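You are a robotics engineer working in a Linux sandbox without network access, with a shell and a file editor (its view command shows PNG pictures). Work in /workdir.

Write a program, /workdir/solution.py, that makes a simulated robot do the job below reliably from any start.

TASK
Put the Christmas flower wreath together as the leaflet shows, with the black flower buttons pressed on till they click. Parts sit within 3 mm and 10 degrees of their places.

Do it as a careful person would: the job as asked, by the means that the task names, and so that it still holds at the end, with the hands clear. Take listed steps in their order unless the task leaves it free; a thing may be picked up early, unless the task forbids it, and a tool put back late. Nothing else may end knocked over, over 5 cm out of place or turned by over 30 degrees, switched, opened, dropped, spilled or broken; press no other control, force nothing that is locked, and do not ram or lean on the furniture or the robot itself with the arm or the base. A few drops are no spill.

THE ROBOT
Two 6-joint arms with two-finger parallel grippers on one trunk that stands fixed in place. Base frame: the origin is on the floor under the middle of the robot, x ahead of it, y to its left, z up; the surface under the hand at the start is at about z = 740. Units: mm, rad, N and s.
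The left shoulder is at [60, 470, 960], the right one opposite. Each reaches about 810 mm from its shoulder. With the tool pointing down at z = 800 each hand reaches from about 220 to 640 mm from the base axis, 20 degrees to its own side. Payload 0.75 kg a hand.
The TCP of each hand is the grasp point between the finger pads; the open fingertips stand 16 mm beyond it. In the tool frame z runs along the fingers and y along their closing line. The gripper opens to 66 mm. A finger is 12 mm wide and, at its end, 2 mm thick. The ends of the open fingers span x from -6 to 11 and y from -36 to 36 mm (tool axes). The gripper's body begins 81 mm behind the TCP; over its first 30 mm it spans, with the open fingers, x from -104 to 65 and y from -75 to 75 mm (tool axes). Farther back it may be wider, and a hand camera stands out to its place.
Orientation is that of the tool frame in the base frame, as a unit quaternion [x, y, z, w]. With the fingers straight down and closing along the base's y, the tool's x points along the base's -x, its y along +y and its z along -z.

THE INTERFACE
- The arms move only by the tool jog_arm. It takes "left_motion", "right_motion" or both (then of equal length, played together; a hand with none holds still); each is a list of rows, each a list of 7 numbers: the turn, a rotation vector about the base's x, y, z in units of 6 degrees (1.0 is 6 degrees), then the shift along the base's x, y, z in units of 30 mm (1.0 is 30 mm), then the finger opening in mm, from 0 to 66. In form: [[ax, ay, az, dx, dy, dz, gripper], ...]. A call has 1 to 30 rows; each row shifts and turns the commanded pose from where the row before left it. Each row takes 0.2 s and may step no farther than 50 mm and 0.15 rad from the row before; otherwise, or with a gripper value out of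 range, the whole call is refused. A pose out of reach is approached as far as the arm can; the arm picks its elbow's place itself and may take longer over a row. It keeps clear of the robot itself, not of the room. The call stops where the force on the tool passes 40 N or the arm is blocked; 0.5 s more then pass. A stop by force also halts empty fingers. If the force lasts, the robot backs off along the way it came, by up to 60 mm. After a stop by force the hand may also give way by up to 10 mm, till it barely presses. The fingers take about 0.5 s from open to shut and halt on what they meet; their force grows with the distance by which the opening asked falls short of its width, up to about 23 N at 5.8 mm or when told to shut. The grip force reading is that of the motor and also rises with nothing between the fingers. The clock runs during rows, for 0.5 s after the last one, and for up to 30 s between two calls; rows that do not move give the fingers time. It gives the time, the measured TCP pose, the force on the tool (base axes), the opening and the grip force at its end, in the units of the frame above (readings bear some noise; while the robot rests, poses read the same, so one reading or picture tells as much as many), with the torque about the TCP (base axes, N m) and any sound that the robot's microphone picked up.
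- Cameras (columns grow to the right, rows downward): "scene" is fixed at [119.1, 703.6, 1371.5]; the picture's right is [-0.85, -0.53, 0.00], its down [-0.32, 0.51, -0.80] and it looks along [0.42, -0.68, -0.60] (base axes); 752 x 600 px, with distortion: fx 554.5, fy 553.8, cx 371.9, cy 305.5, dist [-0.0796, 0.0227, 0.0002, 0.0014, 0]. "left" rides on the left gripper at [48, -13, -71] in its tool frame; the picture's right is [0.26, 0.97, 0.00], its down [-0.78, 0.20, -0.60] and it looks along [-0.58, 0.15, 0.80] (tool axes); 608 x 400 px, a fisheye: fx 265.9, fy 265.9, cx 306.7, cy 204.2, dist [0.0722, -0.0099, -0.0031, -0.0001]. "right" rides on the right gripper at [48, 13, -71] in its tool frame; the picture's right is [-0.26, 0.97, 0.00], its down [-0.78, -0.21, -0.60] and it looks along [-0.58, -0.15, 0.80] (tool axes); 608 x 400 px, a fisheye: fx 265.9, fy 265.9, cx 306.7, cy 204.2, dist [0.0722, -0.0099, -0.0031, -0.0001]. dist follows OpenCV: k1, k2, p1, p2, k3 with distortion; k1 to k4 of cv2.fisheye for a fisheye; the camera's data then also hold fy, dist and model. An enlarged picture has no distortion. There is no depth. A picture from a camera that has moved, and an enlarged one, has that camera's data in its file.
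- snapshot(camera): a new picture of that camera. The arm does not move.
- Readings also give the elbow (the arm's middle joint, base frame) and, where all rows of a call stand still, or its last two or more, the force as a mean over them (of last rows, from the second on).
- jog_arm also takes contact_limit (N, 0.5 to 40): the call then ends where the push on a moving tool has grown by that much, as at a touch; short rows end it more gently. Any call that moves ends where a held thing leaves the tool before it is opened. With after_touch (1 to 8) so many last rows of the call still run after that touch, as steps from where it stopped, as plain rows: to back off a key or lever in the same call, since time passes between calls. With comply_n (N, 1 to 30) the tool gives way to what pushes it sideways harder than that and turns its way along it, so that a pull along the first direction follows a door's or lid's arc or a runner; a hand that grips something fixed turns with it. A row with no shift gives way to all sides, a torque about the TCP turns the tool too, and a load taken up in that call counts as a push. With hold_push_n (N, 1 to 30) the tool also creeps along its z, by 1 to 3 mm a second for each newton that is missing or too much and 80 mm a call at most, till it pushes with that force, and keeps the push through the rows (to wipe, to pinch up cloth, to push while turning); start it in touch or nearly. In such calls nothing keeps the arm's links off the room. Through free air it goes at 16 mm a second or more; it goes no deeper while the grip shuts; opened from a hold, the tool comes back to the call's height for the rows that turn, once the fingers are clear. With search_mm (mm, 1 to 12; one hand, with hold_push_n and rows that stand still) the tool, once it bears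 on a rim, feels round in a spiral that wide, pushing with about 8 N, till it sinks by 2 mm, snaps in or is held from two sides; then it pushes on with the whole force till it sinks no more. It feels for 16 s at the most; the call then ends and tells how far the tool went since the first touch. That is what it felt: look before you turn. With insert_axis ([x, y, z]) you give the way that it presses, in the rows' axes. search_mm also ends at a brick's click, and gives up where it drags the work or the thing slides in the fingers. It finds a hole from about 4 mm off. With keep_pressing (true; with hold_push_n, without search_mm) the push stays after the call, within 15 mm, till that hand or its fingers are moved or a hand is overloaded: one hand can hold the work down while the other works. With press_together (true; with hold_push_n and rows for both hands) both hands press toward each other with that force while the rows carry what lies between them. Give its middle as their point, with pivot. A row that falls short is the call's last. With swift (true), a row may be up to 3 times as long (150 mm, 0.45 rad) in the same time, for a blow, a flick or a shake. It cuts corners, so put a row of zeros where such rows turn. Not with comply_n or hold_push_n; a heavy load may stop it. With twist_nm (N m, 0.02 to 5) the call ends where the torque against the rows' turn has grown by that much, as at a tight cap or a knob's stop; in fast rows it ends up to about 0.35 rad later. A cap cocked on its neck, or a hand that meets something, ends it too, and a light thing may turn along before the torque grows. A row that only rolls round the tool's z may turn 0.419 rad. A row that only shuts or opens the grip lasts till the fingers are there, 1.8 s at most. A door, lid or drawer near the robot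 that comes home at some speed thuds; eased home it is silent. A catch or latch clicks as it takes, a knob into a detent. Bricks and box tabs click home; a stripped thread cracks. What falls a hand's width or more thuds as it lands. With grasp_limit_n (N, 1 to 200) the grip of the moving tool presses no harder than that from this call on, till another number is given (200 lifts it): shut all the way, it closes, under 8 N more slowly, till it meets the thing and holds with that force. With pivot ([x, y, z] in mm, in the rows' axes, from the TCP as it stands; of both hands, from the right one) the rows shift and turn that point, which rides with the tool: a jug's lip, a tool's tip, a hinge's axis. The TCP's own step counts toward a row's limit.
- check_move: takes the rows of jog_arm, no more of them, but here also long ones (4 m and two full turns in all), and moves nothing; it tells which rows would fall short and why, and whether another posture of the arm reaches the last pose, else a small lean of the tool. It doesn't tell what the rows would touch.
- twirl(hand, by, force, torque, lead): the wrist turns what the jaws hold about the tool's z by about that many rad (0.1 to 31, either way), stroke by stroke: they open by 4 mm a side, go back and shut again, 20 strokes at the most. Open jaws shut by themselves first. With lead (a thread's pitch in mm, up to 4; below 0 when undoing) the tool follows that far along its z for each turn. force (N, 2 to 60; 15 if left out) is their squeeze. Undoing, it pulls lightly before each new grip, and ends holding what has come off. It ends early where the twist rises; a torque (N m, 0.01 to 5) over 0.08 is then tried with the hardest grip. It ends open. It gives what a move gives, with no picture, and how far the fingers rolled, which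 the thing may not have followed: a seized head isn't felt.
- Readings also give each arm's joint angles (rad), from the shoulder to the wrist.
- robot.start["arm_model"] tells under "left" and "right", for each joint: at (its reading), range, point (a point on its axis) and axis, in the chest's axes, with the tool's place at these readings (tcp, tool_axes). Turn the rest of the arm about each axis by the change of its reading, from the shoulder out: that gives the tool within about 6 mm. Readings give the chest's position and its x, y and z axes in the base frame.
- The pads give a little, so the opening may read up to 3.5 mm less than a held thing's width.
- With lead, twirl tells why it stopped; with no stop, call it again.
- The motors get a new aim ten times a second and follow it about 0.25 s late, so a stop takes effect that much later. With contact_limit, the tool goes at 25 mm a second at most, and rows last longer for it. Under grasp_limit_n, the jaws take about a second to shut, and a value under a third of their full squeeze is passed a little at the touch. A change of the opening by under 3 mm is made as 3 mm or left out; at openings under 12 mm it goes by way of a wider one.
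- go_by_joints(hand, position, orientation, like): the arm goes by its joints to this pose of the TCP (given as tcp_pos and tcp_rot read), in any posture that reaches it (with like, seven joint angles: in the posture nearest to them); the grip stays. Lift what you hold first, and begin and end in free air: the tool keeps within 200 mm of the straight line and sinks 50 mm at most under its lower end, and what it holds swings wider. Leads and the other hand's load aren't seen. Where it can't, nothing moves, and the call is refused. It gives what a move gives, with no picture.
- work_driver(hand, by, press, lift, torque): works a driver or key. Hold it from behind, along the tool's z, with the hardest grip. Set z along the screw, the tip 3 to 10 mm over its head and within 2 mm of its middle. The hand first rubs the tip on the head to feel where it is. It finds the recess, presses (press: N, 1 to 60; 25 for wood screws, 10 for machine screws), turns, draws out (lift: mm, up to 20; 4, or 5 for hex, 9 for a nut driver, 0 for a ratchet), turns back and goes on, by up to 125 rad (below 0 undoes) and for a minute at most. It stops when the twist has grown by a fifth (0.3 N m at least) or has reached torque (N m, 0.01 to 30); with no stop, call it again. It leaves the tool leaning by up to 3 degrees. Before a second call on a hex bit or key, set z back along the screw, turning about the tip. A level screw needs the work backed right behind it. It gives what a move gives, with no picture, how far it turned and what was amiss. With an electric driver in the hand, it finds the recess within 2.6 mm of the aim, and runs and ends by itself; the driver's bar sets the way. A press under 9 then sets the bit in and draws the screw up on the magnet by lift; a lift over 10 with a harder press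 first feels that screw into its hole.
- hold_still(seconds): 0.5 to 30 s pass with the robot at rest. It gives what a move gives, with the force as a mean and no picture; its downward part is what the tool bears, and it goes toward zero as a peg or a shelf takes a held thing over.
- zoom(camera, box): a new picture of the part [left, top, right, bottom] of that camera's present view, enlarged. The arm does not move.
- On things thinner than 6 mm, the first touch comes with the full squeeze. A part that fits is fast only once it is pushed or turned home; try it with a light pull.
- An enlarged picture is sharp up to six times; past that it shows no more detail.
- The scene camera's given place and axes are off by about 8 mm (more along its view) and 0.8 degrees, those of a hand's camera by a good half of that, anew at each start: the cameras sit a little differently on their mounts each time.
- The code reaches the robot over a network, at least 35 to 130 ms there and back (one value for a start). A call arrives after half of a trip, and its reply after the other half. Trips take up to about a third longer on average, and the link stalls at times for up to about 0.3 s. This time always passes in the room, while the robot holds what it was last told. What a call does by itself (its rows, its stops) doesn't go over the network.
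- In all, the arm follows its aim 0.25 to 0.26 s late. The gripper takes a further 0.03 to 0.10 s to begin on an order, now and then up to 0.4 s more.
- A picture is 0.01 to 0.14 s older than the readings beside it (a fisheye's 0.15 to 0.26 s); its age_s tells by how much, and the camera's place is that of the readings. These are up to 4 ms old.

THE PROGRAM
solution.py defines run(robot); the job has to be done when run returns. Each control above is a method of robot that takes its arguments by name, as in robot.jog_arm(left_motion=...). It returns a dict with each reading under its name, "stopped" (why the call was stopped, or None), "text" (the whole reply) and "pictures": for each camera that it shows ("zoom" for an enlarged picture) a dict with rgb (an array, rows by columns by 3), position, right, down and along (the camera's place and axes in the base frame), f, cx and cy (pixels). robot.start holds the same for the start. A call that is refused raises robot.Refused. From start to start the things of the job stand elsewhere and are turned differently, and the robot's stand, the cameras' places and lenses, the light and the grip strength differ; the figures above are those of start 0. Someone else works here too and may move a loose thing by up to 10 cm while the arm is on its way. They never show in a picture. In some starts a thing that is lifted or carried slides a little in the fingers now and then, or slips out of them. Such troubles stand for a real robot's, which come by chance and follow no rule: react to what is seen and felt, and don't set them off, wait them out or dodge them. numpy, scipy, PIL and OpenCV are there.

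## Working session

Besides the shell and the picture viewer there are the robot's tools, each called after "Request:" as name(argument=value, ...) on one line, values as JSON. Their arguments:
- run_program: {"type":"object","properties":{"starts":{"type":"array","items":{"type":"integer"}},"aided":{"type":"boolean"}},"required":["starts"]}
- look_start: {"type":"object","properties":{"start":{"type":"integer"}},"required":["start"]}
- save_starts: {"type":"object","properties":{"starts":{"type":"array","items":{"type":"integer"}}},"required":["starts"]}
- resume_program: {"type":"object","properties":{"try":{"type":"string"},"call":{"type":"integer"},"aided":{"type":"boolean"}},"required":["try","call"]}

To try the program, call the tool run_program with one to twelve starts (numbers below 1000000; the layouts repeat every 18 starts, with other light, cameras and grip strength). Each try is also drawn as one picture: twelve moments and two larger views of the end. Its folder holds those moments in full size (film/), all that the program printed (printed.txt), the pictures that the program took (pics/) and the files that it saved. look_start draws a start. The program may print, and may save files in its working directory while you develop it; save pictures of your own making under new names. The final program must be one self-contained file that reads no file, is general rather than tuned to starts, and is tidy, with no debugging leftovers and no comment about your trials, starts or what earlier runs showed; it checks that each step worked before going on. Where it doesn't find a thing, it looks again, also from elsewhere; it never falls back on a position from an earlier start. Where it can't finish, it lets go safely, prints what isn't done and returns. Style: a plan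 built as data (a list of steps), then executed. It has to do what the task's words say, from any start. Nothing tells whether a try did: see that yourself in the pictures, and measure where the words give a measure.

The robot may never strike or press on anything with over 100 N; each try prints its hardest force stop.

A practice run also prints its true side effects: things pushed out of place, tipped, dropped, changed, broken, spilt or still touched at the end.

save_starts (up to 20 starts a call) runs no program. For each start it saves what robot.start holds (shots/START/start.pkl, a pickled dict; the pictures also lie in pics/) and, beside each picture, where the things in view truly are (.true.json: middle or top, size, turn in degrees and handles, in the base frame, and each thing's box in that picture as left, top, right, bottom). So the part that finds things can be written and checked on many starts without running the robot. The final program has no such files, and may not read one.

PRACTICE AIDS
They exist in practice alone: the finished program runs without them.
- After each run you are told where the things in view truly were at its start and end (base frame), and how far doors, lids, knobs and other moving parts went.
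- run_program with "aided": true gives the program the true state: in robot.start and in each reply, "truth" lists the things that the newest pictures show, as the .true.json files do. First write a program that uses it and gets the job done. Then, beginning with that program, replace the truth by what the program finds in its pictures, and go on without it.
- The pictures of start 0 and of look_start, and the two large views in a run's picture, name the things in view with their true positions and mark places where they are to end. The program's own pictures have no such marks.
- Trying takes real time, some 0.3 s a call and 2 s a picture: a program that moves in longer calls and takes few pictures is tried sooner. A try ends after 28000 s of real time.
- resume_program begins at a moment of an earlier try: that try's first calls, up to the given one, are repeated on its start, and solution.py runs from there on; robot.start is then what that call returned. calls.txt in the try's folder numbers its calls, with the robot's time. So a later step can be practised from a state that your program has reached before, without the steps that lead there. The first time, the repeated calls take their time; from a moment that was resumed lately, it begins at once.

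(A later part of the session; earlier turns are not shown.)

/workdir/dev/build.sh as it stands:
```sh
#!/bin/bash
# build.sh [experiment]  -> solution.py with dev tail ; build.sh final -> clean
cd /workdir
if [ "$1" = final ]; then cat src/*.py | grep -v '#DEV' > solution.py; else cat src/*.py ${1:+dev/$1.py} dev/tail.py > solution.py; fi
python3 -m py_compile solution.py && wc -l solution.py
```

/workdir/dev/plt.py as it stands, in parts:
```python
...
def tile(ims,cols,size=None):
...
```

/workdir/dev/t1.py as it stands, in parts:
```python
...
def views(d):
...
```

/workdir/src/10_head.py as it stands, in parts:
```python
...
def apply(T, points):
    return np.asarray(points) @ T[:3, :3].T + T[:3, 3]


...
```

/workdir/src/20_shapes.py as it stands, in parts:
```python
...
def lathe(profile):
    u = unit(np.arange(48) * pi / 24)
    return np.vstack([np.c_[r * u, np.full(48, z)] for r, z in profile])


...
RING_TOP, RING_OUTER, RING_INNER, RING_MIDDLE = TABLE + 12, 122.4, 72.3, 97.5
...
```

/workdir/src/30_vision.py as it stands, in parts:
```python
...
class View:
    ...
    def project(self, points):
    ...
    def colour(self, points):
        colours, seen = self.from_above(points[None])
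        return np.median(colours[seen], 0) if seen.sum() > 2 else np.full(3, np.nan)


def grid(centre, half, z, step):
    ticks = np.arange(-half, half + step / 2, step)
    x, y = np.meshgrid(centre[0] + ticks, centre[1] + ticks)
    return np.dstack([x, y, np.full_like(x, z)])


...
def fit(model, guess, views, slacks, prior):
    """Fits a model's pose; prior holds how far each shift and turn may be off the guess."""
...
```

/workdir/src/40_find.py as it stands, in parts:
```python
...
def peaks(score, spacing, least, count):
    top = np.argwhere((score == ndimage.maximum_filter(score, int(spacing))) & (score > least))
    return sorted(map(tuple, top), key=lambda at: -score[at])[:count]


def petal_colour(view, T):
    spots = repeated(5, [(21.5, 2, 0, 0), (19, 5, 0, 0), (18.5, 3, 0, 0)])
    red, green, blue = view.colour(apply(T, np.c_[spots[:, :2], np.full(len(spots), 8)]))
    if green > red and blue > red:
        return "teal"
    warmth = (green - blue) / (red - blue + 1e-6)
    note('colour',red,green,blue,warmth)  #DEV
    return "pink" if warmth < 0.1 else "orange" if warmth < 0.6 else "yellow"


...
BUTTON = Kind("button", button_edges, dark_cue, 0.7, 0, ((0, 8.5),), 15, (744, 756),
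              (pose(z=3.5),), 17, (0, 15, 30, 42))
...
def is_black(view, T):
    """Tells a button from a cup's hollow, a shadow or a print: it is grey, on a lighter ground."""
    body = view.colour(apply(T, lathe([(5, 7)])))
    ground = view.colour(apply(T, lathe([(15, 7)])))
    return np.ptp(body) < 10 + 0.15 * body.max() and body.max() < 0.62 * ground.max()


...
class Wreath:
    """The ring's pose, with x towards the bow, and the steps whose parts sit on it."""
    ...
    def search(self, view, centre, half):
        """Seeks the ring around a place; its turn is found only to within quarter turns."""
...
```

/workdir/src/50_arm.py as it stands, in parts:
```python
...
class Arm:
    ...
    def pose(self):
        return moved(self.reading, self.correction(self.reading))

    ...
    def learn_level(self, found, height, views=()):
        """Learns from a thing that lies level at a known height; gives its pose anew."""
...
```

```bash
cd /workdir && cat src/50_arm.py src/60_slide.py
```

```text
# ---------------------------------------------------------------- the arms

TIPS = frame(np.diag([-1.0, 1.0, -1.0]), (4.5, 0, 16))      # the hand's frame in the tool's
WRIST = np.array([4.5, 0, 216.0])                           # the wrist's middle in the hand's frame
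FINE_REACH, FULL_REACH, ROLL_LIMIT = 576.0, 588.0, radians(155)
OPEN, SHUT = 66.0, 0.0
RUN_UP = np.array([0, 0, 28, 0.03, 0.010, 0])              # outward, sideways, up, and the turns about these


class Level:
    """Learns, over the postures of an arm, how far the hand's read tilt and height are off."""

    def __init__(self):
        self.postures, self.errors, self.noise = np.zeros((0, 12)), np.zeros((0, 3)), np.zeros(0)
        self.weights = self.errors

    @staticmethod
    def posture(T):
        return np.r_[T[:3, 3] / 250, T[:3, :2].ravel() / 3, T[:3, 2] / 0.7]

    def likeness(self, postures):
        distance = ((postures[:, None] - self.postures) ** 2).sum(2)
        return 0.06 ** 2 + 0.015 ** 2 * np.exp(-distance / 2) + 0.004 ** 2 * np.exp(-distance * 8)

    def learn(self, T, error, noise):
        self.postures = np.r_[self.postures[-199:], [self.posture(T)]]
        self.errors, self.noise = np.r_[self.errors[-199:], [error]], np.r_[self.noise[-199:], noise]
        self.weights = np.linalg.solve(self.likeness(self.postures) + np.diag(self.noise ** 2), self.errors)

    def error(self, T):
        return self.likeness(self.posture(T)[None])[0] @ self.weights


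class Arm:
    """One arm with its camera. Poses are those of the hand's frame, with the level set right."""

    JOINTS = [0, 1, 3, 4, 5, 6]

    def __init__(self, robot, side):
        self.robot, self.side = robot, side
        start = robot.start
        model = start["arm_model"][side]
        chest = frame(np.transpose(start["chest axes"]), start["chest position"])
        axes = np.array(model["axis"])[self.JOINTS] @ chest[:3, :3].T
        self.axes = axes / norm(axes, axis=1)[:, None]
        self.pivots = apply(chest, np.array(model["point"])[self.JOINTS])
        self.zero = np.array(model["at"])[self.JOINTS]
        tool = frame(Rotation.from_matrix(np.transpose(model["tool_axes"])).as_matrix(), model["tcp"])
        self.home = chest @ tool @ TIPS
        self.shoulder = np.r_[self.pivots[0, :2], self.pivots[1, 2]]
        self.level, self.twist = Level(), 0.0
        self.take(start)
        self.aim, self.aim_known = self.reading, False
        self.sides, self.miss = np.zeros(6), np.zeros(6)
        self.opening = OPEN
        self.lens = self.mount = None

    def take(self, reply):
        self.reply = reply
        turn = Rotation.from_quat(reply[self.side + "_tcp_rot"]).as_matrix()
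        self.reading = frame(turn, reply[self.side + "_tcp_pos"]) @ TIPS
        self.joints = self.solve(self.reading, np.array(reply[self.side + "_joint angles"])[self.JOINTS])
        self.gap = reply[self.side + "_finger_gap"]

    # Kinematics

    def forward(self, joints):
        """The hand's pose and its change with each joint."""
        T, axes, pivots = np.eye(4), [], []
        for axis, pivot, angle in zip(self.axes, self.pivots, joints - self.zero):
            axes.append(T[:3, :3] @ axis)
            pivots.append(apply(T, pivot))
            R = rot(axis * angle)
            T = T @ frame(R, pivot - R @ pivot)
        T = T @ self.home
        return T, np.c_[np.cross(axes, T[:3, 3] - pivots), axes].T

    def solve(self, goal, joints):
        for _ in range(30):
            T, J = self.forward(joints)
            step = np.linalg.lstsq(J, offset(goal, T), rcond=1e-7)[0]
            joints = joints + step / max(1, abs(step).max() / 0.3)
            if abs(step).max() < 1e-4:
                break
        return joints

    def bearing(self, place):
        return np.arctan2(place[..., 1] - self.shoulder[1], place[..., 0] - self.shoulder[0])

    def roll(self, T):
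        return wrap(heading(T) - self.bearing(T[:3, 3]))

    def stretch(self, T):
        return norm(apply(self.as_read(T), WRIST) - self.shoulder)

    def reaches(self, T, limit=FULL_REACH):
        return 230 < self.stretch(T) < limit and abs(self.roll(T)) < ROLL_LIMIT

    def correction(self, reading):
        tilt_x, tilt_y, height = self.level.error(reading)
        tilt = rot(UP * self.bearing(reading[:3, 3])) @ (tilt_x, tilt_y, 0)
        return np.r_[UP * height, rotvec(rot(UP * self.twist) @ rot(tilt))]

    def as_read(self, T):
        return moved(T, -self.correction(moved(T, -self.correction(T))))

    @property
    def pose(self):
        return moved(self.reading, self.correction(self.reading))

    # Moving

    def sweep(self, start, goal, pace):
        """Poses from start to goal, in steps of pace mm, swinging about the shoulder."""
        def polar(T):
            return np.r_[norm(T[:2, 3] - self.shoulder[:2]), self.bearing(T[:3, 3]), T[2, 3],
                         self.roll(T), lean(T)]
        a, b = polar(start), polar(goal)
        turn = norm(np.r_[b[1] - a[1] + b[3] - a[3], b[4:] - a[4:]])
        count = int(max(norm(goal[:3, 3] - start[:3, 3]) / pace, turn / min(0.12, pace / 100))) + 1
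        return [frame(rot(p[4:]) @ rot(UP * (p[1] + p[3])), np.r_[self.shoulder[:2] + p[0] * unit(p[1]), p[2]])
                for p in np.linspace(a, b, count + 1)[1:]]

    def lead(self, joints):
        """How far each joint's aim has to lie beyond the joint, against its sag and friction."""
        sag = np.array([-1, max(-15.5 - 24 * joints[1], -29), -6, 0, 0, 0])
        friction = np.array([2.8, 14.7 + 9.5 * joints[1], 6.5, 2.7, 3.3, 3])
        return (sag + self.sides * friction) / 1000

    def jog(self, aims, rest=0, **options):
        """Sends aims, then rest still rows. Tells whether they all ran."""
        rows = []
        for aim in aims:
            step = offset(aim @ inv(TIPS), self.aim @ inv(TIPS))
            parts = int(max(norm(step[:3]) / 48, norm(step[3:]) / 0.145)) + 1
            rows += [np.r_[step[3:] / radians(6), step[:3] / 30] / parts] * parts
            self.aim = aim
        rows = [[*map(float, row), float(self.opening)] for row in rows + [np.zeros(6)] * rest]
        for first in range(0, len(rows), 30):
            self.take(self.robot.jog_arm(**{self.side + "_motion": rows[first:first + 30]}, **options))
            if self.reply["stopped"] or any("out of reach" in key for key in self.reply):
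                self.lose_aim()
                return False
        return True

    def lose_aim(self):
        self.sides, self.aim_known = np.zeros(6), False
        self.aim = self.forward(self.joints + self.lead(self.joints))[0]

    def regain_aim(self):
        """In free air: gives the arm an absolute aim, where a stop has shifted the old one."""
        if self.aim_known:
            return
        self.sides, self.miss = np.zeros(6), np.zeros(6)
        aim = self.forward(self.joints + self.lead(self.joints))[0]
        tool = aim @ inv(TIPS)
        try:
            self.take(self.robot.go_by_joints(
                hand=self.side, position=tool[:3, 3].tolist(), like=list(self.reply[self.side + "_joint angles"]),
                orientation=Rotation.from_matrix(tool[:3, :3]).as_quat().tolist()))
            self.aim, self.aim_known = aim, not self.reply["stopped"]
        except self.robot.Refused:
            self.lose_aim()

    def trace(self, readings):
        """Drives the hand through read poses, one a row, leading each joint the way it turns."""
        aims, last = [], self.joints
        for T in readings:
            joints = self.solve(T, last)
            self.sides = np.where(abs(joints - last) > 3e-4, np.sign(joints - last), self.sides)
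            aims.append(self.forward(joints + self.lead(joints))[0])
            last = joints
        return self.jog(aims, rest=1)

    def move(self, *goals, pace=25):
        stops = [self.reading, *map(self.as_read, goals)]
        return self.trace([T for a, b in zip(stops, stops[1:]) for T in self.sweep(a, b, pace)])

    def land(self, goal, tolerance, point=(0, 0, 0)):
        """Comes straight down on a pose until a point of the hand is within the tolerance.

        The joints stick and jump on small corrections, so each try is a new, eased descent in
        which the hand also rights itself and all joints keep sliding.
        """
        at = pose(*point)
        wanted = self.as_read(goal) @ at
        radial = np.kron(np.eye(2), rot(UP * self.bearing(wanted[:3, 3])))
        for _ in range(5):
            aim = moved(wanted, -radial @ self.miss)
            descent = [moved(aim, radial @ RUN_UP * k) @ inv(at) for k in (1, 1, 0.72, 0.46, 0.25, 0.1, 0.02, 0)]
            if not self.trace(self.sweep(self.reading, descent[0], 20) + descent[1:]):
                raise Trouble("the hand was stopped on its way down")
            error = offset(self.reading @ at, wanted)
            self.miss += 0.4 * radial.T @ error
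            note('land',(radial.T@error)*[1,1,1,1e3,1e3,1e3],self.miss*[1,1,1,1e3,1e3,1e3])  #DEV
            if norm(error[:2]) < tolerance and abs(error[2]) < 0.5 + tolerance and norm(error[3:]) < 0.025:
                return

    def grip(self, opening):
        self.opening = opening
        self.jog([], rest=3)

    # Looking

    def look(self, at=None, radius=None):
        """A new picture: the whole view, or that around a point enlarged."""
        if at is None:
            picture = self.robot.snapshot(camera=self.side)["pictures"][self.side]
        else:
            self.lens.T = self.pose @ self.mount
            half = np.clip(self.lens.f * radius / norm(at - self.lens.T[:3, 3]), 35, 170)
            size = np.array(self.lens.mask.shape[::-1])
            middle = np.clip(self.lens.project(np.asarray(at)), half, size - half)
            box = np.r_[middle - half, middle + half].tolist()
            picture = self.robot.zoom(camera=self.side, box=box)["pictures"]["zoom"]
        return View(picture, self.pose @ self.mount).without(finger_bodies(self.gap), self.pose)

    def calibrate(self):
        """Finds where the camera sits on the hand, from the open fingers in its picture."""
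        self.grip(OPEN)
        picture = self.robot.snapshot(camera=self.side)["pictures"][self.side]
        axes = Rotation.from_matrix(np.c_[picture["right"], picture["down"], picture["along"]])
        self.lens = View(picture, inv(self.reading) @ frame(axes.as_matrix(), picture["position"]))
        fits = [fit(lambda eye: finger_edges(self.gap, eye), pose(x, y), [self.lens], (4, 3, 2) + FINE,
                    (8, 8, 8, 0.008, 0.008, 0.008)) for x in (-6, 0, 6) for y in (-4, 4)]
        best = max(fits, key=lambda f: f.quality)
        self.mount = inv(best.T) @ self.lens.T
        return best.quality

    def learn_level(self, found, height, views=()):
        """Learns from a thing that lies level at a known height; gives its pose anew."""
        before, tilt = self.pose, -lean(found.T)
        level = moved(before, np.r_[0, 0, 0, tilt]) @ inv(before) @ found.T
        error = self.level.error(self.reading) + np.r_[
            (rot(-UP * (self.bearing(before[:3, 3]) + self.twist)) @ tilt)[:2], height - level[2, 3]]
        self.level.learn(self.reading, error, 0.002 + max(found.doubt[3:5]))
        change = self.pose @ inv(before)
        for view in views:
            view.T = change @ view.T
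        return change @ found.T

    def learn_twist(self, sightings):
        """Learns how far the read heading is off, from (hand, ring) places of a ring at rest."""
        hands, rings = (np.array(sightings) @ (1, 1j)).T
        arms, scatter = rings - hands - np.mean(rings - hands), rings - rings.mean()
        twist = -(scatter * arms.conj()).imag.sum() / ((abs(arms) ** 2).sum() + 50 ** 2)
        note('twist',np.degrees(self.twist),np.degrees(twist),abs(scatter + 1j * twist * arms))  #DEV
        if abs(scatter + 1j * twist * arms).max() < 8:
            self.twist += twist

    def vantage(self, place, distance):
        """A hand pose from which the camera looks at a place as steeply as the arm allows."""
        yaw = self.bearing(place)
        for slant in radians(np.arange(0, 60, 5)):
            T = pose(yaw=yaw, pitch=radians(17) - slant)
            eye = place + distance * np.r_[-np.sin(slant) * unit(yaw), np.cos(slant)]
            T[:3, 3] = eye - T[:3, :3] @ (-43.5, 0, 87)
            if self.stretch(T) < FINE_REACH:
                return T
        return None


def hand_points(opening):
    """Points on the fingers, the camera and the underside of the gripper's body."""
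    fingers = [finger_point(opening, side, far, outer, height) for side in (1, -1) for far in (0, 1)
               for outer in (0, 1) for height in (0, 6, 14, 25, 40, 55, 70)]
    knuckles = [(-23, side * (opening / 2 + y), 58) for side in (1, -1) for y in (7, 17, 28)]
    camera = [(x, y, 74) for x in (-66, -50, -34) for y in range(-32, 33, 16)]
    body = [(x, y, 95) for x in range(-60, 109, 21) for y in range(-75, 76, 25)]
    return np.vstack([fingers, knuckles, camera, body])


def clearance(points, posts):
    """The least distance from points to upright cylinders (x, y, radius, top)."""
    posts = np.reshape(posts, (-1, 4))
    beside = norm(points[:, None, :2] - posts[:, :2], axis=2) - posts[:, 2]
    return np.maximum(beside, points[:, 2:] - posts[:, 3]).min(initial=100)


# ---------------------------------------------------------------- planning slides of the ring

BAND_GRIPS = [pose(yaw=radians(at + peg)) @ pose(RING_MIDDLE, 0, -7.5, side * pi / 2)
              for peg in range(0, 360, 90) for at in (25, 65) for side in (1, -1)]
BOW_CORNERS = np.array([(146, -29), (146, 0), (146, 29), (130, -29), (130, 29)]) @ (1, 1j)


def flat(T):
    return complex(T[0, 3], T[1, 3])


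class Floor:
    """A map of the bare table around a place. Places on it are complex numbers."""

    STEP, HALF = 2.0, 360

    def __init__(self, centre):
        self.points = grid(centre, self.HALF, TABLE + 2, self.STEP)
        self.places = self.points[..., :2] @ (1, 1j)
        self.seen, self.edges = np.zeros(self.places.shape, bool), np.zeros(self.places.shape, bool)
        self.distance = None

    def add(self, view):
        seen, edges = clutter(view, self.points)
        self.seen |= seen
        self.edges |= edges

    def close(self, trusted=False):
        """Ends the survey: what was not seen counts as taken, unless it is trusted or a thin gap."""
        labels, _ = ndimage.label(self.edges, np.ones((3, 3)))
        solid = self.edges & (np.bincount(labels.ravel()) > 10)[labels]
        unseen = ndimage.binary_opening(~(self.seen | trusted), iterations=2, border_value=1)
        self.distance = ndimage.distance_transform_edt(np.pad(~(solid | unseen), 1))[1:-1, 1:-1] * self.STEP

    def room(self, places):
        index = (places - self.places[0, 0]) / self.STEP
        return self.distance[tuple(np.clip(np.round(part).astype(int), 0, len(self.places) - 1)
                                   for part in (index.imag, index.real))]

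    def room_for_ring(self, centres, yaws):
        bow = centres[..., None] + np.exp(1j * yaws)[..., None] * BOW_CORNERS
        return np.minimum(self.room(centres) - RING_OUTER, self.room(bow).min(-1))


def plan_slide(floor, wreath, arms, seats, reach):
    """The best next straight slide of the ring to bring seats within reach of the first arm.

    Gives the arm, its grip on the band and the ring's new pose as seen from the old one,
    or None where no slide helps.
    """
    centre, yaw = flat(wreath.T), heading(wreath.T)
    ticks, turns = np.arange(-27, 28) * 8.0, np.arange(-12, 12) * pi / 12
    x, y, turn = np.meshgrid(ticks, ticks, turns, indexing="ij")
    shift, here = x + 1j * y, (27, 27, 12)
    margin = min(7, floor.room_for_ring(centre + shift[here], yaw + turn[here]) - 1)
    free = floor.room_for_ring(centre + shift, yaw + turn) >= margin

    places = (centre + shift)[..., None] + np.exp(1j * (yaw + turn))[..., None] * [flat(s) for s in seats]
    beyond = abs(places - complex(*arms[0].shoulder[:2])) - reach
    worth = np.where(beyond < 0, 14 + np.minimum(-beyond, 40) / 8, 0).sum(-1)
    cost = np.where(free & (worth > 0), -worth, np.inf)
    for _ in range(70):
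        nearby = np.min([np.roll(cost, way, axis) for axis in range(3) for way in (1, -1)], 0)
        cost = np.where(free, np.minimum(cost, nearby + 0.5), np.inf)

    better = (cost < cost[here] - (5 if worth[here] else 0)) & (abs(turn) < radians(125))
    effort = cost + 0.03 * abs(shift) + 1.2 * abs(turn) - 2 * (cost == -worth)
    shift, turn, effort = shift[better], turn[better], effort[better]
    along = np.linspace(0, 1, 13)
    centres, yaws = centre + shift[:, None] * along, yaw + turn[:, None] * along
    room = floor.room_for_ring(centres, yaws)
    effort = np.where(room.min(1) >= margin - 1, effort + 0.3 * np.maximum(14 - room[:, -1], 0), np.inf)

    best, least = None, np.inf
    for arm, grip in ((arm, grip) for arm in arms for grip in BAND_GRIPS):
        if not len(effort) or clearance(apply(grip, hand_points(OPEN)), wreath.posts()) < 1:
            continue
        outward = np.exp(1j * yaws) * flat(grip)
        hand = centres + outward - complex(*arm.shoulder[:2])
        roll = wrap(yaws + heading(grip) - np.angle(hand))
        finger = floor.room(centres + outward * (1 + 37 / RING_MIDDLE))[:, [0, -1]]
        possible = ((abs(hand) < FULL_REACH - 12) & (abs(roll) < ROLL_LIMIT - 0.1)).all(1) & (finger > 4).all(1)
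        total = np.where(possible, effort + 4 * (arm is not arms[0]) + abs(hand).max(1) / 60, np.inf)
        k = total.argmin()
        if total[k] < least:
            local = shift[k] * np.exp(-1j * yaw)
            best, least = (arm, grip, (local.real, local.imag, turn[k])), total[k]
    note('plan',cost[here],worth[here],margin,len(effort),least,best and (best[0].side,best[2]))  #DEV
    return best
```

```bash
cd /workdir && cat src/70_job.py dev/tail.py dev/rp.py dev/plt.py
```

```text
# ---------------------------------------------------------------- the job

@dataclass(frozen=True, eq=False)
class Step:
    kind: Kind
    seat: np.ndarray        # the part's pose on the ring
    entry: float            # height of the peg or cup that it goes over
    colour: str = None


def on_pegs(kind, height, turn=0.0, colours=(None,) * 4):
    return [Step(kind, pose(yaw=k * pi / 2) @ pose(RING_MIDDLE, 0, height, turn), PEG_HEIGHT, colour)
            for k, colour in enumerate(colours)]


def on_cups(kind, height):
    return [Step(kind, pose(yaw=(k + 0.5) * pi / 2) @ pose(RING_MIDDLE, 0, height), CUP_HEIGHT) for k in range(4)]


# The leaflet's stages in their order; pegs count anticlockwise from the bow.
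PLAN = [
    on_pegs(LEAF, 0, radians(50)),
    on_pegs(FLOWER, 8, colours=("pink", "orange", "teal", "yellow")),
    on_pegs(BUTTON, 16),
    on_cups(COLLAR, 0),
    on_cups(CANDLE, 0),
]
SIDE = {LEAF: "left", FLOWER: "left", BUTTON: "left", COLLAR: "right", CANDLE: "right"}
LOOKOUTS = {
    "left": [(430, 380), (570, 300), (540, 120), (340, 200), (520, 520), (330, 520), (680, 200), (680, 430)],
    "right": [(400, -270), (520, -230), (470, -400), (340, -120), (560, -80), (320, -420)],
}
RING_LOOKOUTS = [(460, 20), (350, 100), (540, 100), (520, -100), (350, -80)]


class Bench:
    """Both arms, the wreath and the loose parts as last seen."""

    def __init__(self, robot):
        self.robot = robot
        self.arms = {side: Arm(robot, side) for side in ("left", "right")}
        self.arm = None
        self.wreath, self.parts = Wreath(), []
        self.held = None        # the part in the hand, with its pose in the hand's frame

    # Getting about

    def obstacles(self, but=None):
        posts = [post for part in self.parts if part is not but for post in part.kind.posts(part.T)]
        return posts + ([] if self.wreath.T is None else self.wreath.posts(self.wreath.T))

    def travel(self, goal):
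        """Goes to a pose by way of the lowest height that clears everything."""
        arm, start = self.arm, self.arm.pose
        points = hand_points(arm.opening)
        if self.held:
            points = np.vstack([points] + [apply(self.held.T, body[::6]) for body in self.held.kind.bodies()])
        posts = [post for post in self.obstacles() if post[3] > TABLE + 60]
        hang = -min(apply(T, points)[:, 2].min() - T[2, 3] for T in (start, goal))
        for height in TABLE + hang + np.array([55, 80, 100, 125]):
            a, b = (raised(T, max(height - T[2, 3], 0)) for T in (start, goal))
            if min(clearance(apply(T, points), posts) for T in arm.sweep(a, b, 20)) > 18:
                break
        if not arm.aim_known:
            arm.move(a)
            arm.regain_aim()
        if not arm.move(a, b, goal):
            raise Trouble("the arm was stopped on its way")

    def park(self):
        self.travel(pose(300, self.arm.shoulder[1], 985))

    def use(self, arm):
        if self.arm not in (None, arm):
            self.park()
        self.arm = arm

    def view_of(self, place, distance=340):
        goal = self.arm.vantage(np.r_[place[:2], TABLE], distance)
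        if goal is None:
            return None
        self.travel(goal)
        return self.arm.look()

    def prepare(self):
        for arm in self.arms.values():
            self.use(arm)
            for y in (arm.shoulder[1], 0.6 * arm.shoulder[1], 0.3 * arm.shoulder[1]):
                self.travel(pose(330, y, 985))
                if arm.calibrate() > 0.7:
                    break
            else:
                raise Trouble(f"the {arm.side} camera does not show the fingers")
        for side in ("right", "left"):
            self.use(self.arms[side])
            self.find_ring()
            for place in LOOKOUTS[side][:2]:
                self.take_stock(self.view_of(place), place, [k for k in SIDE if SIDE[k] == side])

    # The ring

    def note_ring(self, found, view):
        self.wreath.T = self.arm.learn_level(found, RING_TOP, [view])

    def find_ring(self):
        """Finds the ring from high up; the first time, also its bow."""
        known = self.wreath.T is not None
        places = [self.wreath.T[:2, 3]] * known + RING_LOOKOUTS
        for place in places:
            view = self.view_of(place)
            found = view and self.wreath.search(view, place, 200)
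            if not found:
                continue
            turn = bow_turn(view, found.T)
            if known or turn is not None:
                found.T = found.T @ (np.eye(4) if turn is None else turn)
                self.note_ring(found, view)
                return view
        raise Trouble("the ring is not to be seen")

    def see_ring(self, view, doubt):
        """Follows the ring in a close view; tells how far it lay from where it was expected."""
        before = self.wreath.T
        if self.held:
            view = view.without(self.held.kind.bodies(), self.arm.pose @ self.held.T)
        found = self.wreath.track(view, doubt)
        if not found and doubt < 2:
            found = self.wreath.track(view, 6)
        if found:
            self.note_ring(found, view)
        else:
            self.find_ring()
        return apart(before, self.wreath.T) if found else np.inf

    def survey_floor(self):
        """Maps the bare table around the ring from several sides."""
        views, sightings = [], []
        centre = self.wreath.T[:2, 3]
        for distance, angle in ((130, 2 * pi / 3), (200, 0.3), (130, -2 * pi / 3), (60, pi)):
            view = self.view_of(centre - distance * unit(self.arm.bearing(centre) + angle), 360)
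            found = view and self.wreath.search(view, centre, 120)
            if found:
                self.note_ring(found, view)
                views.append((view, self.wreath.T))
                sightings.append((self.arm.pose[:2, 3], self.wreath.T[:2, 3]))
        if len(views) < 2:
            raise Trouble("the table around the ring is not to be seen")
        before = self.arm.pose
        self.arm.learn_twist(sightings)
        ring = self.wreath.T = self.arm.pose @ inv(before) @ self.wreath.T
        level = pose(*ring[:2, 3], RING_TOP, heading(ring))
        floor = Floor(ring[:2, 3])
        for view, seen_at in views:
            view.T = level @ inv(seen_at) @ view.T
            floor.add(view.without(self.wreath.bodies(), level))
        bow = apply(level, (130, 0, 0))[:2] @ (1, 1j)
        floor.close((abs(floor.places - flat(ring)) < RING_OUTER + 22) | (abs(floor.places - bow) < 50))
        dev_floor(floor,level)  #DEV
        return floor

    def slide_ring(self, grip, slide):
        """Takes the band between the fingers and slides the ring over the table."""
        arm, wreath = self.arm, self.wreath
        arm.opening = OPEN
        self.travel(raised(wreath.T @ grip, 55))
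        if self.see_ring(arm.look(), 8) > 20 or not arm.reaches(wreath.T @ grip):
            raise Trouble("the ring has been moved")
        arm.land(wreath.T @ grip, 2)
        arm.grip(SHUT)
        note('band gap',arm.gap)  #DEV
        if abs(arm.gap - (RING_OUTER - RING_INNER - 1.5)) > 3.5:
            raise Trouble("the fingers missed the ring")
        ring = pose(*wreath.T[:3, 3], heading(wreath.T))
        hold = inv(ring) @ arm.pose
        x, y, turn = slide
        arm.move(*[ring @ pose(k * x, k * y, 0.5, k * turn) @ hold for k in np.linspace(0, 1, 9)[1:]], pace=12)
        wreath.T = arm.pose @ inv(hold)
        note('slid',ps(wreath.T),arm.gap)  #DEV
        self.let_go(OPEN, 55)
        self.see_ring(arm.look(), 8)

    def in_reach(self, steps, arm, spare=0):
        """The steps whose seats the arm reaches, the nearest first."""
        def distance(step):
            return norm((self.wreath.T @ step.seat)[:2, 3] - arm.shoulder[:2])
        return sorted((s for s in steps if distance(s) < seat_reach(s.kind) + spare), key=distance)

    def bring_ring(self, steps, arm):
        """Slides and turns the ring until the arm reaches as many of the seats as it can."""
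        self.use(arm)
        floor = self.survey_floor()
        arms = [arm] + [other for other in self.arms.values() if other is not arm]
        for _ in range(6):
            plan = plan_slide(floor, self.wreath, arms, [s.seat for s in steps], seat_reach(steps[0].kind))
            if plan is None:
                break
            mover, grip, slide = plan
            if mover is not arm:
                self.use(mover)
                self.find_ring()
            self.slide_ring(grip, slide)
            if mover is not arm:
                self.use(arm)
                self.find_ring()

    # Loose parts

    def take_stock(self, view, place, kinds, half=260):
        for kind in kinds if view else ():
            for part in find_parts(view, kind, place, half, kind.rests[0]):
                if not self.is_on_wreath(part):
                    self.parts = [p for p in self.parts if p.kind is not kind or apart(p.T, part.T) > 22] + [part]

    def is_on_wreath(self, part):
        seats = [s.seat for s in self.wreath.done if s.kind is part.kind]
        if part.kind is BUTTON:
            seats += [s.seat for s in on_cups(CANDLE, 0) + self.wreath.done]
        return any(apart(self.wreath.T @ seat, part.T) < 18 for seat in seats)

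    def source(self, step):
        """A loose part for a step; the arm looks about where none is known."""
        def known():
            return [p for p in self.parts if p.kind is step.kind and p.colour == step.colour]
        side = SIDE[step.kind]
        for place in LOOKOUTS[side]:
            if known():
                break
            self.use(self.arms[side])
            self.take_stock(self.view_of(place), place, [step.kind])
        if not known():
            raise Trouble(f"no loose {step.kind.name} is to be seen")
        return min(known(), key=lambda p: norm(p.T[:2, 3] - self.arms[side].shoulder[:2]))

    def best_pose(self, poses, opening, but=None, reach=FINE_REACH):
        """Of several hand poses, one that is in reach, clear of things and easy on the wrist."""
        arm, points, posts = self.arm, hand_points(opening), self.obstacles(but)

        def cost(T):
            return (2 * max(0, 6 - clearance(apply(T, points), posts)) + abs(arm.roll(T)) + 6 * norm(lean(T))
                    + max(0, arm.stretch(T) - 545) / 12)
        return min((T for T in poses if arm.reaches(T, reach)), key=cost, default=None)

    def choose_grip(self, part):
        kind = part.kind
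        grips = [part.T @ turn @ grip @ pose(pitch=-radians(slant))
                 for turn in kind.turns() for grip in kind.grips for slant in kind.slants]
        hand = self.best_pose(grips, opening_for(kind), part, FULL_REACH)
        if hand is None:
            raise Trouble(f"the {kind.name} is out of reach")
        return inv(part.T) @ hand

    def see_part(self, part, view, half):
        """Finds a part anew near its last place."""
        kind = part.kind
        for z in (part.T[2, 3], *kind.rests):
            near = [p for p in find_parts(view, kind, part.T[:2, 3], half, z, 3)
                    if p.colour == part.colour and apart(p.T, part.T) < 1.5 * half and not self.is_on_wreath(p)]
            if near:
                found = refit(kind, min(near, key=lambda p: apart(p.T, part.T)).T, [view], 6)
                note('see',ps(found.T),found.quality,found.doubt)  #DEV
                if kind.symmetry and abs(found.T[2, 3] - kind.rests[0]) < 7 and norm(lean(found.T)) < 0.06:
                    found.T = self.arm.learn_level(found, kind.rests[0], [view])
                part.T = pose(*found.T[:3, 3], heading(found.T))
                return
        self.parts.remove(part)
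        raise Trouble(f"the {kind.name} is not where it was")

    def see_held(self, view, doubt):
        """Measures how the held part sits in the hand."""
        arm, held = self.arm, self.held
        for wider in (doubt, 6):
            found = refit(held.kind, arm.pose @ held.T, [view], wider)
            note('held',ps(inv(arm.pose)@found.T),found.quality,'gap',arm.gap)  #DEV
            if found.quality > held.kind.least * 0.9 and arm.gap > 5:
                held.T = inv(arm.pose) @ found.T
                return
        raise Trouble(f"the {held.kind.name} is not in the hand")

    def pick(self, part):
        arm, kind = self.arm, part.kind
        arm.opening = opening_for(kind)
        over = kind.height + 38 - kind.grips[0][2, 3]
        for _ in range(2):
            before = part.T
            self.travel(raised(part.T @ self.choose_grip(part), over))
            self.see_part(part, arm.look(), 25)
            hand = part.T @ self.choose_grip(part)
            if apart(before, part.T) < 12 and abs(wrap(heading(hand) - heading(arm.pose))) < 0.4:
                break
        grip = inv(part.T) @ hand
        for _ in range(3):
            arm.land(part.T @ grip, 1.2)
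            found = refit(kind, part.T, [arm.look()], 3)
            error = offset(found.T @ grip, arm.pose)
            note('at grip',error[:3],np.degrees(error[3:]),found.quality)  #DEV
            if found.quality < kind.least * 0.9:
                raise Trouble(f"the {kind.name} is not between the fingers")
            part.T = pose(*found.T[:3, 3], heading(found.T))
            if norm(error[:3]) < 2:
                break
        arm.grip(SHUT)
        note('gap',arm.gap)  #DEV
        if not -4.5 < arm.gap - kind.width < 2:
            raise Trouble(f"the fingers missed the {kind.name}")
        self.parts.remove(part)
        self.held = Part(kind, inv(arm.pose) @ part.T, part.colour)
        arm.move(raised(arm.pose, 20), raised(arm.pose, 35), pace=8)

    def let_go(self, opening, rise):
        self.arm.grip(opening)
        self.held = None
        self.arm.move(raised(self.arm.pose, rise), pace=12)

    def hand_at(self, step):
        """The hand's pose that puts the held part on a seat."""
        seat = self.wreath.T @ step.seat
        poses = [seat @ turn @ inv(self.held.T) for turn in step.kind.turns()]
        return poses

    def place(self, step):
        arm, wreath, kind = self.arm, self.wreath, step.kind
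        rise = step.entry - step.seat[2, 3]

        def goal():
            return min(self.hand_at(step), key=lambda T: abs(wrap(heading(T) - heading(hand))))

        def misfit():
            error = offset(arm.pose @ self.held.T, goal() @ self.held.T)
            note('misfit',rot(-UP*heading(arm.pose))@error[:3],np.degrees(error[3:]))  #DEV
            return error

        def observe(doubt):
            view = arm.look()
            self.see_held(view, doubt)
            return self.see_ring(view, doubt)

        for _ in range(3):
            hand = self.best_pose(self.hand_at(step), kind.width + 8, reach=FULL_REACH - 4)
            if hand is None:
                raise Trouble("the seat is out of reach")
            self.travel(raised(hand, rise + 28))
            if observe(6) < 15:
                break
        else:
            raise Trouble("the ring does not stay in sight")
        for attempt in range(4):
            for _ in range(3):
                arm.land(raised(goal(), rise + 2.5), 0.6, self.held.T[:3, 3])
                observe(1)
                error = misfit()
                if norm(error[:2]) < 0.8 and norm(error[3:]) < 0.04:
                    break
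            arm.move(raised(arm.pose, -error[2] - 1.5), pace=4)
            note('force',np.array(arm.reply[arm.side+'_wrist_force']))  #DEV
            observe(1)
            if misfit()[2] < 1.2 or kind is BUTTON or kind is CANDLE:
                break
            arm.move(raised(goal(), rise + 5), pace=8)
        else:
            raise Trouble(f"the {kind.name} does not go on")
        if kind is BUTTON or kind is CANDLE:
            self.press(step, observe, misfit)
        self.let_go(kind.width + 10, max(35, kind.height - kind.grips[0][2, 3] + 12))
        self.check(step)

    def press(self, step, observe, misfit):
        arm = self.arm
        for push in (8, 18, 28) if step.kind is BUTTON else (5,):
            arm.jog([], rest=12, hold_push_n=push)
            note('pressed',push,{k:v for k,v in arm.reply.items() if not k.startswith(('left_j','right_j','left_e','right_e','chest','text','truth','pict')) and not k.startswith('right' if arm.side=='left' else 'left')})  #DEV
            arm.lose_aim()
            observe(1)
            misfit()
            if "click" in arm.reply["text"]:
                break

    def check(self, step):
        view = self.arm.look()
        self.wreath.done.append(step)
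        self.see_ring(view, 1.5)
        seat = self.wreath.T @ step.seat
        found = refit(step.kind, seat, [view], 3)
        error = inv(seat) @ found.T
        note('CHECK',step.kind.name,ps(error),found.quality)  #DEV

    def work_through(self, stage):
        todo = list(stage)
        arm = self.arms[SIDE[stage[0].kind]]
        while todo:
            if self.arm is not arm:
                self.use(arm)
                self.find_ring()
            if not self.in_reach(todo, arm, 12):
                self.bring_ring(todo, arm)
            if not self.in_reach(todo, arm, 12):
                raise Trouble("the ring cannot be brought within reach")
            step = self.in_reach(todo, arm, 12)[0]
            note('STEP',step.kind.name,stage.index(step))  #DEV
            self.pick(self.source(step))
            self.place(step)
            todo.remove(step)


def seat_reach(kind):
    return 548 + WRIST[2] * np.sin(radians(kind.slants[0]))


def opening_for(kind):
    return min(kind.width + 16, OPEN)


def run(robot):
    bench = Bench(robot)
    bench.prepare()
    for stage in PLAN:
        bench.work_through(stage)
    bench.park()


# ================= development only
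import pickle, time, traceback
class Recorder:
    def __init__(s, robot):
        s.r=robot; s.start=robot.start; s.Refused=robot.Refused; s.log=[]; s.n=0
        s.first=s.strip(robot.start)
    def strip(s, reply):
        r=dict(reply)
        if r.get('pictures'): r['pictures']={k:{a:b for a,b in p.items() if a!='rgb'} for k,p in r['pictures'].items()}
        return r
    def __getattr__(s, name):
        def call(**k):
            s.n+=1
            try: reply=getattr(s.r,name)(**k)
            except s.Refused as e:
                s.log.append((name,k,str(e))); note('REFUSED',name,e); raise
            s.log.append((name,k,s.strip(reply))); s.t=reply.get('time_s',s.__dict__.get('t',0))
            if reply.get('stopped') or any('out of reach' in a for a in reply): note('STOP',name,reply['stopped'],[a for a in reply if 'reach' in a])
            return reply
        return call
REC=None; NOTES=[]
def note(*a):
    s=' '.join(np.array2string(x,precision=2,suppress_small=True,max_line_width=200) if isinstance(x,np.ndarray) else '%.2f'%x if isinstance(x,float) else str(x) for x in a)
    s='[%d %.0f] '%(REC.n,REC.__dict__.get('t',0))+s if REC else s
    NOTES.append(s)
    if ECHO: print(s)
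ECHO=False
def ps(T): return np.r_[T[:3,3],np.degrees(np.r_[lean(T)[:2],heading(T)])]
_run=run
def run(robot):
    global REC
    REC=Recorder(robot); t0=time.process_time()
    try: _run(REC)
    except Exception:
        note(traceback.format_exc()); print(traceback.format_exc()[-600:])
    finally:
        note('cpu',time.process_time()-t0)
        if not ECHO:
            pickle.dump((REC.first,REC.log),open('log.pkl','wb')); open('notes.txt','w').write('\n'.join(NOTES)+'\n')
def dev_floor(floor,T):
    im=np.dstack([np.where(floor.seen,255,150)]*3).astype(np.uint8); im[floor.distance==0]=(0,0,200); im[floor.edges]=0
    cv2.circle(im,(180,180),61,(0,160,0)); cv2.imwrite(('/workdir/pics/' if ECHO else '')+'floor%03d.png'%REC.n,im[::-1])
"replay helpers"
import pickle,cv2,numpy as np,glob,sys,os
sys.path[:0]=['/workdir','/workdir/dev']
class End(BaseException): pass
class Refused(Exception): pass
def load(d):
    first,log=pickle.load(open(f'/workdir/runs/{d}/log.pkl','rb')); return first,log
def pic(f,meta):
    p=dict(meta); p['rgb']=cv2.imread(f)[:,:,::-1].copy(); return p
class Replay:
    Refused=Refused
    def __init__(s,d,stop=None,base=0):
        s.d=d; s.start,s.log=load(d); s.i=0; s.stop=stop or len(s.log); s.k=0
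        n=sum(len(r.get('pictures') or ()) for _,_,r in s.log if not isinstance(r,str))
        s.files=sorted(glob.glob(f'/workdir/runs/{d}/pics/*.png'),key=lambda f:int(os.path.basename(f).split('_')[0]))[-n:]
    def __getattr__(s,name):
        def call(**k):
            if s.i>=s.stop: raise End()
            n,kk,r=s.log[s.i]; s.i+=1
            if n!=name: print('DIVERGED at',s.i,n,name); raise End()
            if isinstance(r,str): raise Refused(r)
            r=dict(r)
            if r.get('pictures'): r['pictures']={c:pic(s.files[s.k],m) for c,m in r['pictures'].items()}; s.k+=1
            return r
        return call
def draw(S,v,model,T,im=None,k=1,col=(255,0,255)):
    if im is None: im=cv2.resize(v.rgb[:,:,::-1],None,fx=k,fy=k,interpolation=cv2.INTER_CUBIC)
    E=model(S.apply(S.inv(T),v.T[:3,3])); uv=v.project(S.apply(T,E[:,:3])); ok=(E[:,12]>0)&v.shows(uv)
    for u in (uv[ok]+.5)*k-.5: cv2.circle(im,(int(u[0]*16),int(u[1]*16)),11,col,-1,cv2.LINE_AA,4)
    return im
import numpy as np, cv2
COL=[(200,0,0),(0,0,220),(0,150,0),(200,0,200),(0,150,200),(0,0,0)]
def panel(series,w=1200,h=200,title='',line=True):
    im=np.full((h,w,3),255,np.uint8)
    S=[(np.arange(len(s)),np.asarray(s,float)) if not isinstance(s,tuple) else (np.asarray(s[0],float),np.asarray(s[1],float)) for s in series]
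    x0=min(s[0].min() for s in S);x1=max(s[0].max() for s in S);y0=min(np.nanmin(s[1]) for s in S);y1=max(np.nanmax(s[1]) for s in S)
    if y1==y0:y1+=1
    for k in range(5):
        y=int(h-10-(h-20)*k/4); cv2.line(im,(50,y),(w,y),(220,220,220)); cv2.putText(im,'%.4g'%(y0+(y1-y0)*k/4),(0,y+4),0,0.4,(0,0,0))
    for i,(x,y) in enumerate(S):
        P=np.c_[55+(x-x0)/(x1-x0+1e-9)*(w-65),h-10-(y-y0)/(y1-y0)*(h-20)]
        P=P[np.isfinite(P).all(1)].astype(np.int32)
        if line: cv2.polylines(im,[P],False,COL[i%6],1,cv2.LINE_AA)
        for p in P: cv2.circle(im,tuple(int(v) for v in p),2,COL[i%6],-1)
    cv2.putText(im,title+' x %.4g..%.4g'%(x0,x1),(60,15),0,0.5,(0,0,0))
    return im
def save(fn,panels): cv2.imwrite(fn,np.vstack(panels))
def tile(ims,cols,size=None):
    ims=[np.ascontiguousarray(i if i.ndim==3 else np.dstack([i]*3)) for i in ims]
    if size: ims=[cv2.resize(i,(size,int(round(size*i.shape[0]/i.shape[1]))),interpolation=cv2.INTER_AREA) for i in ims]
    H=max(i.shape[0] for i in ims);W=max(i.shape[1] for i in ims)
    rows=(len(ims)+cols-1)//cols
    out=np.zeros((rows*H,cols*W,3),np.uint8)
    for k,i in enumerate(ims): out[k//cols*H:k//cols*H+i.shape[0],k%cols*W:k%cols*W+i.shape[1]]=i
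    return out
```

```bash
cd /workdir && cat dev/t1.py dev/t2.py dev/t3.py dev/x1.py; ls runs/013_start5 runs/013_start5/pics; ls start0/pics
```

```text
import sys; sys.path.insert(0,'/workdir/dev')
from rp import *
import plt,solution as S,time,re
from solution import *
def views(d):
    r=Replay(d); arms={s:Arm(r,s) for s in('left','right')}; V=[]
    while r.i<len(r.log):
        n,k,rep=r.log[r.i]
        if n=='snapshot':
            a=arms[k['camera']]
            if a.lens is None: a.grip=lambda o:None; a.calibrate()
            else: V.append((a,a.reading,a.look()))
        else:
            r.i+=1
            for a in arms.values(): a.take(rep)
    return V
if __name__=='__main__':
  for d in sys.argv[1:]:
    V=views(d); print(d); ims=[]
    for a,rd,v in V:
        t=time.time(); f=find_ring(v,(470,20),200); a.reading=rd
        r=moved(np.eye(4),np.zeros(6)); tl=rot(-UP*a.bearing(rd[:3,3]))@-lean(f.T)
        print(' ',a.side[0],ps(rd)[[0,1,2,5]].round(),'q %.2f s %.0f'%(f.quality,f.support),ps(f.T).round(1),'tilt az',np.degrees(tl[:2]).round(2),bow_redness(v,f.T).round(1),'%.1fs'%(time.time()-t))
import sys; sys.path.insert(0,'/workdir/dev')
from t1 import *
ims=[]; fs=[]
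for d in sys.argv[1:]:
    V=views(d); print(d)
    for a,rd,v in V:
        a.reading=rd; v.T=a.pose@a.mount; f=find_ring(v,(470,20),200); v.ring=None
        if f.quality>.5: v.ring=a.learn_level(f,RING_TOP,[v])
    for i,(a,rd,v) in enumerate(V):
        a.reading=rd; v.T=a.pose@a.mount
        if i in(0,4,8) or (i==7 and len(V)==14):
            if len(V)==14 and i in (4,8): continue
            im=cv2.resize(v.rgb[:,:,::-1],None,fx=1.5,fy=1.5)
            for kind in((LEAF,FLOWER,BUTTON) if a.side=='left' else (COLLAR,CANDLE)):
                t=time.time(); P=find_parts(v,kind,(470,300) if a.side=='left' else (450,-250),270,kind.rests[0],8)
                print(' ',i,kind.name[:6],' '.join('%.2f/%.2f%s'%(p.quality,p.dev[0],(p.colour or '')[:1]) for p in P),'%.1fs'%(time.time()-t))
                for p in P:
                    if p.quality>.35: draw(S,v,kind.edges,p.T,im,1.5)
            if i in (0,8,7): ims.append(im)
    E=[]
    for a,rd,v in V[2:5]+V[9:11]:
        if v.ring is None: continue
        a.reading=rd; v.T=a.pose@a.mount
        seen,e=bare_table(v,grid((430,30),330,TABLE+2,2.)); E.append(np.where(seen,np.uint8(np.clip(255-e*255/0.12,0,255)),128).astype(np.uint8))
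    fs+=E[:5]
cv2.imwrite('pics/a.png',plt.tile(ims,2,760)); cv2.imwrite('pics/b.png',plt.tile(fs,5))
print([n for n in S.NOTES if 'colour' in n][:0])
import sys; sys.path.insert(0,'/workdir/dev')
from t1 import *
for d in sys.argv[1:]:
    V=views(d); W=Wreath(); G=[]
    for a,rd,v in V:
        a.reading=rd; v.T=a.pose@a.mount; f=W.search(v,(470,20),200)
        if f: T=a.learn_level(f,RING_TOP,[v]); t=bow_turn(v,T); G.append((a,rd,v,T,t))
    t=[g[3]@g[4] for g in G if g[4] is not None]; W.T=t[0]; print(d,len(G),[round(np.degrees(heading(x))) for x in t])
    for a in (V[0][0],V[-1][0]):
        S.NOTES.clear(); a.learn_twist([(g[1][:2,3],g[3][:2,3]) for g in G if g[0] is a]); print(S.NOTES)
    S.NOTES.clear()
    for i,(a,rd,v) in enumerate(V):
        a.reading=rd; v.T=a.pose@a.mount
        for kind in((BUTTON,FLOWER) if a.side=='left' else (CANDLE,)):
            if i in(0,1,2,4,7,8,9) and (kind is not FLOWER or i==0):
                P=find_parts(v,kind,(470,300) if a.side=='left' else (450,-250),270,kind.rests[0],12); print(' ',i,kind.name,[tuple(int(x) for x in p.T[:3,3]) for p in P] if kind is not FLOWER else [n[7:] for n in S.NOTES if n.startswith('colour')])
def run(robot):
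    arms={s:Arm(robot,s) for s in('left','right')}
    park=lambda a:pose(300,a.shoulder[1],985)
    for a in arms.values():
        a.regain_aim(); a.move(park(a)); note('calib',a.calibrate(),a.mount[:3,3])
    for side,pts in(('left',[(440,350),(600,330),(560,130),(460,20),(330,150),(330,0)]),('right',[(430,-280),(460,0),(340,-130)])):
        a=arms[side]
        for p in pts:
            T=a.vantage(np.r_[p,TABLE],340)
            a.move(T); a.look()
        for r,yaw in((420,0.8),(545,-.5)):
            b=a.bearing(np.array([430.,0])); T=pose(*(a.shoulder[:2]+r*unit(b)),880,b+yaw)
            a.move(raised(T,20)); a.land(T,0.6); a.look(); a.land(T,0.6); note('--')
        a.move(raised(T,100),park(a))
runs/013_start5:
calls.txt
film
film.png
log.pkl
notes.txt
pics
printed.txt
solution.py

runs/013_start5/pics:
000_left.json
000_left.png
000_right.json
000_right.png
000_scene.json
000_scene.png
005_left.json
005_left.png
009_right.json
009_right.png
012_left.json
012_left.png
014_left.json
014_left.png
016_left.json
016_left.png
019_left.json
019_left.png
021_left.json
021_left.png
023_left.json
023_left.png
030_left.json
030_left.png
040_left.json
040_left.png
051_right.json
051_right.png
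054_right.json
054_right.png
056_right.json
056_right.png
061_right.json
061_right.png
066_right.json
066_right.png
000_left.json
000_left.png
000_right.json
000_right.png
000_scene.json
000_scene.png
```

View /workdir/start0/pics/000_scene.png

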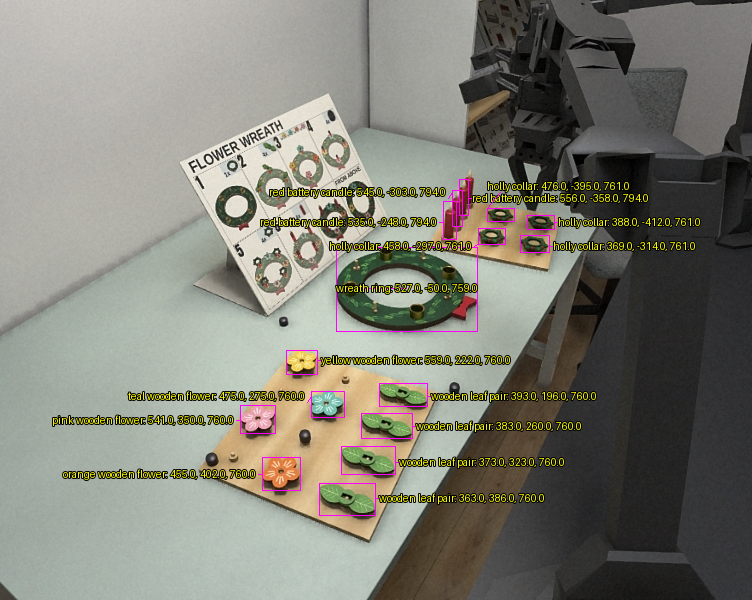

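```bash
cd /workdir && sed -i 's/"orange" if warmth < 0.6 else/"orange" if warmth < 0.54 else/' src/40_find.py && dev/build.sh x3 && cat > dev/t4.py <<'E'
import sys; sys.path.insert(0,'/workdir/dev')
from t1 import *
ims=[]
for d in sys.argv[1:]:
    V=views(d); W=Wreath(); G=[]
    for a,rd,v in V:
        a.reading=rd; v.T=a.pose@a.mount; f=W.search(v,(470,20),200)
        if f: T=a.learn_level(f,RING_TOP,[v])
    for i,(a,rd,v) in enumerate(V):
        a.reading=rd; v.T=a.pose@a.mount
        if a.side!='left' or i not in (0,1,2): continue
        kind=BUTTON; centre=(470,300); z=744
        step = max(0.8, 1.1 * norm(np.r_[centre[:2], z] - v.T[:3, 3]) / 266)
        points = grid(centre, 280, z, step); score,yaws=kind.cue(kind,v,points)
        for at in peaks(score,20/step,0.13,10):
            f=fit(kind.edges, pose(*points[at]), [v], (3 * step, 2 * step, step, step, 0.5),(8, 8, 8, 0.02, 0.02, 1e-3))
            if f.quality<.4: continue
            body = v.colour(apply(f.T, lathe([(5, 7)]))); ground = v.colour(apply(f.T, lathe([(15, 7)])))
            u=v.project(apply(f.T,(0,0,7))); c=cv2.getRectSubPix(v.rgb[:,:,::-1].copy(),(40,40),tuple(map(float,u))); c=cv2.resize(c,(120,120),interpolation=cv2.INTER_CUBIC)
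            c=np.vstack([c,np.full((42,120,3),255,np.uint8)])
            ok=is_black(v,f.T)
            for k,t in enumerate(['q%.2f s%d c%.2f'%(f.quality,f.support,score[at]),'%d %d %d %s'%(*np.nan_to_num(body),'OK' if ok else 'x'),'%d %d %d z%d'%(*np.nan_to_num(ground),f.T[2,3])]): cv2.putText(c,t,(1,131+13*k),0,0.38,(0,0,0))
            ims.append(c)
cv2.imwrite('pics/a.png',plt.tile(ims,13))
E
python3 dev/t4.py 013_start0 013_start5 013_start9 013_start12 013_start15 013_start28
```

```text
1510 solution.py
```

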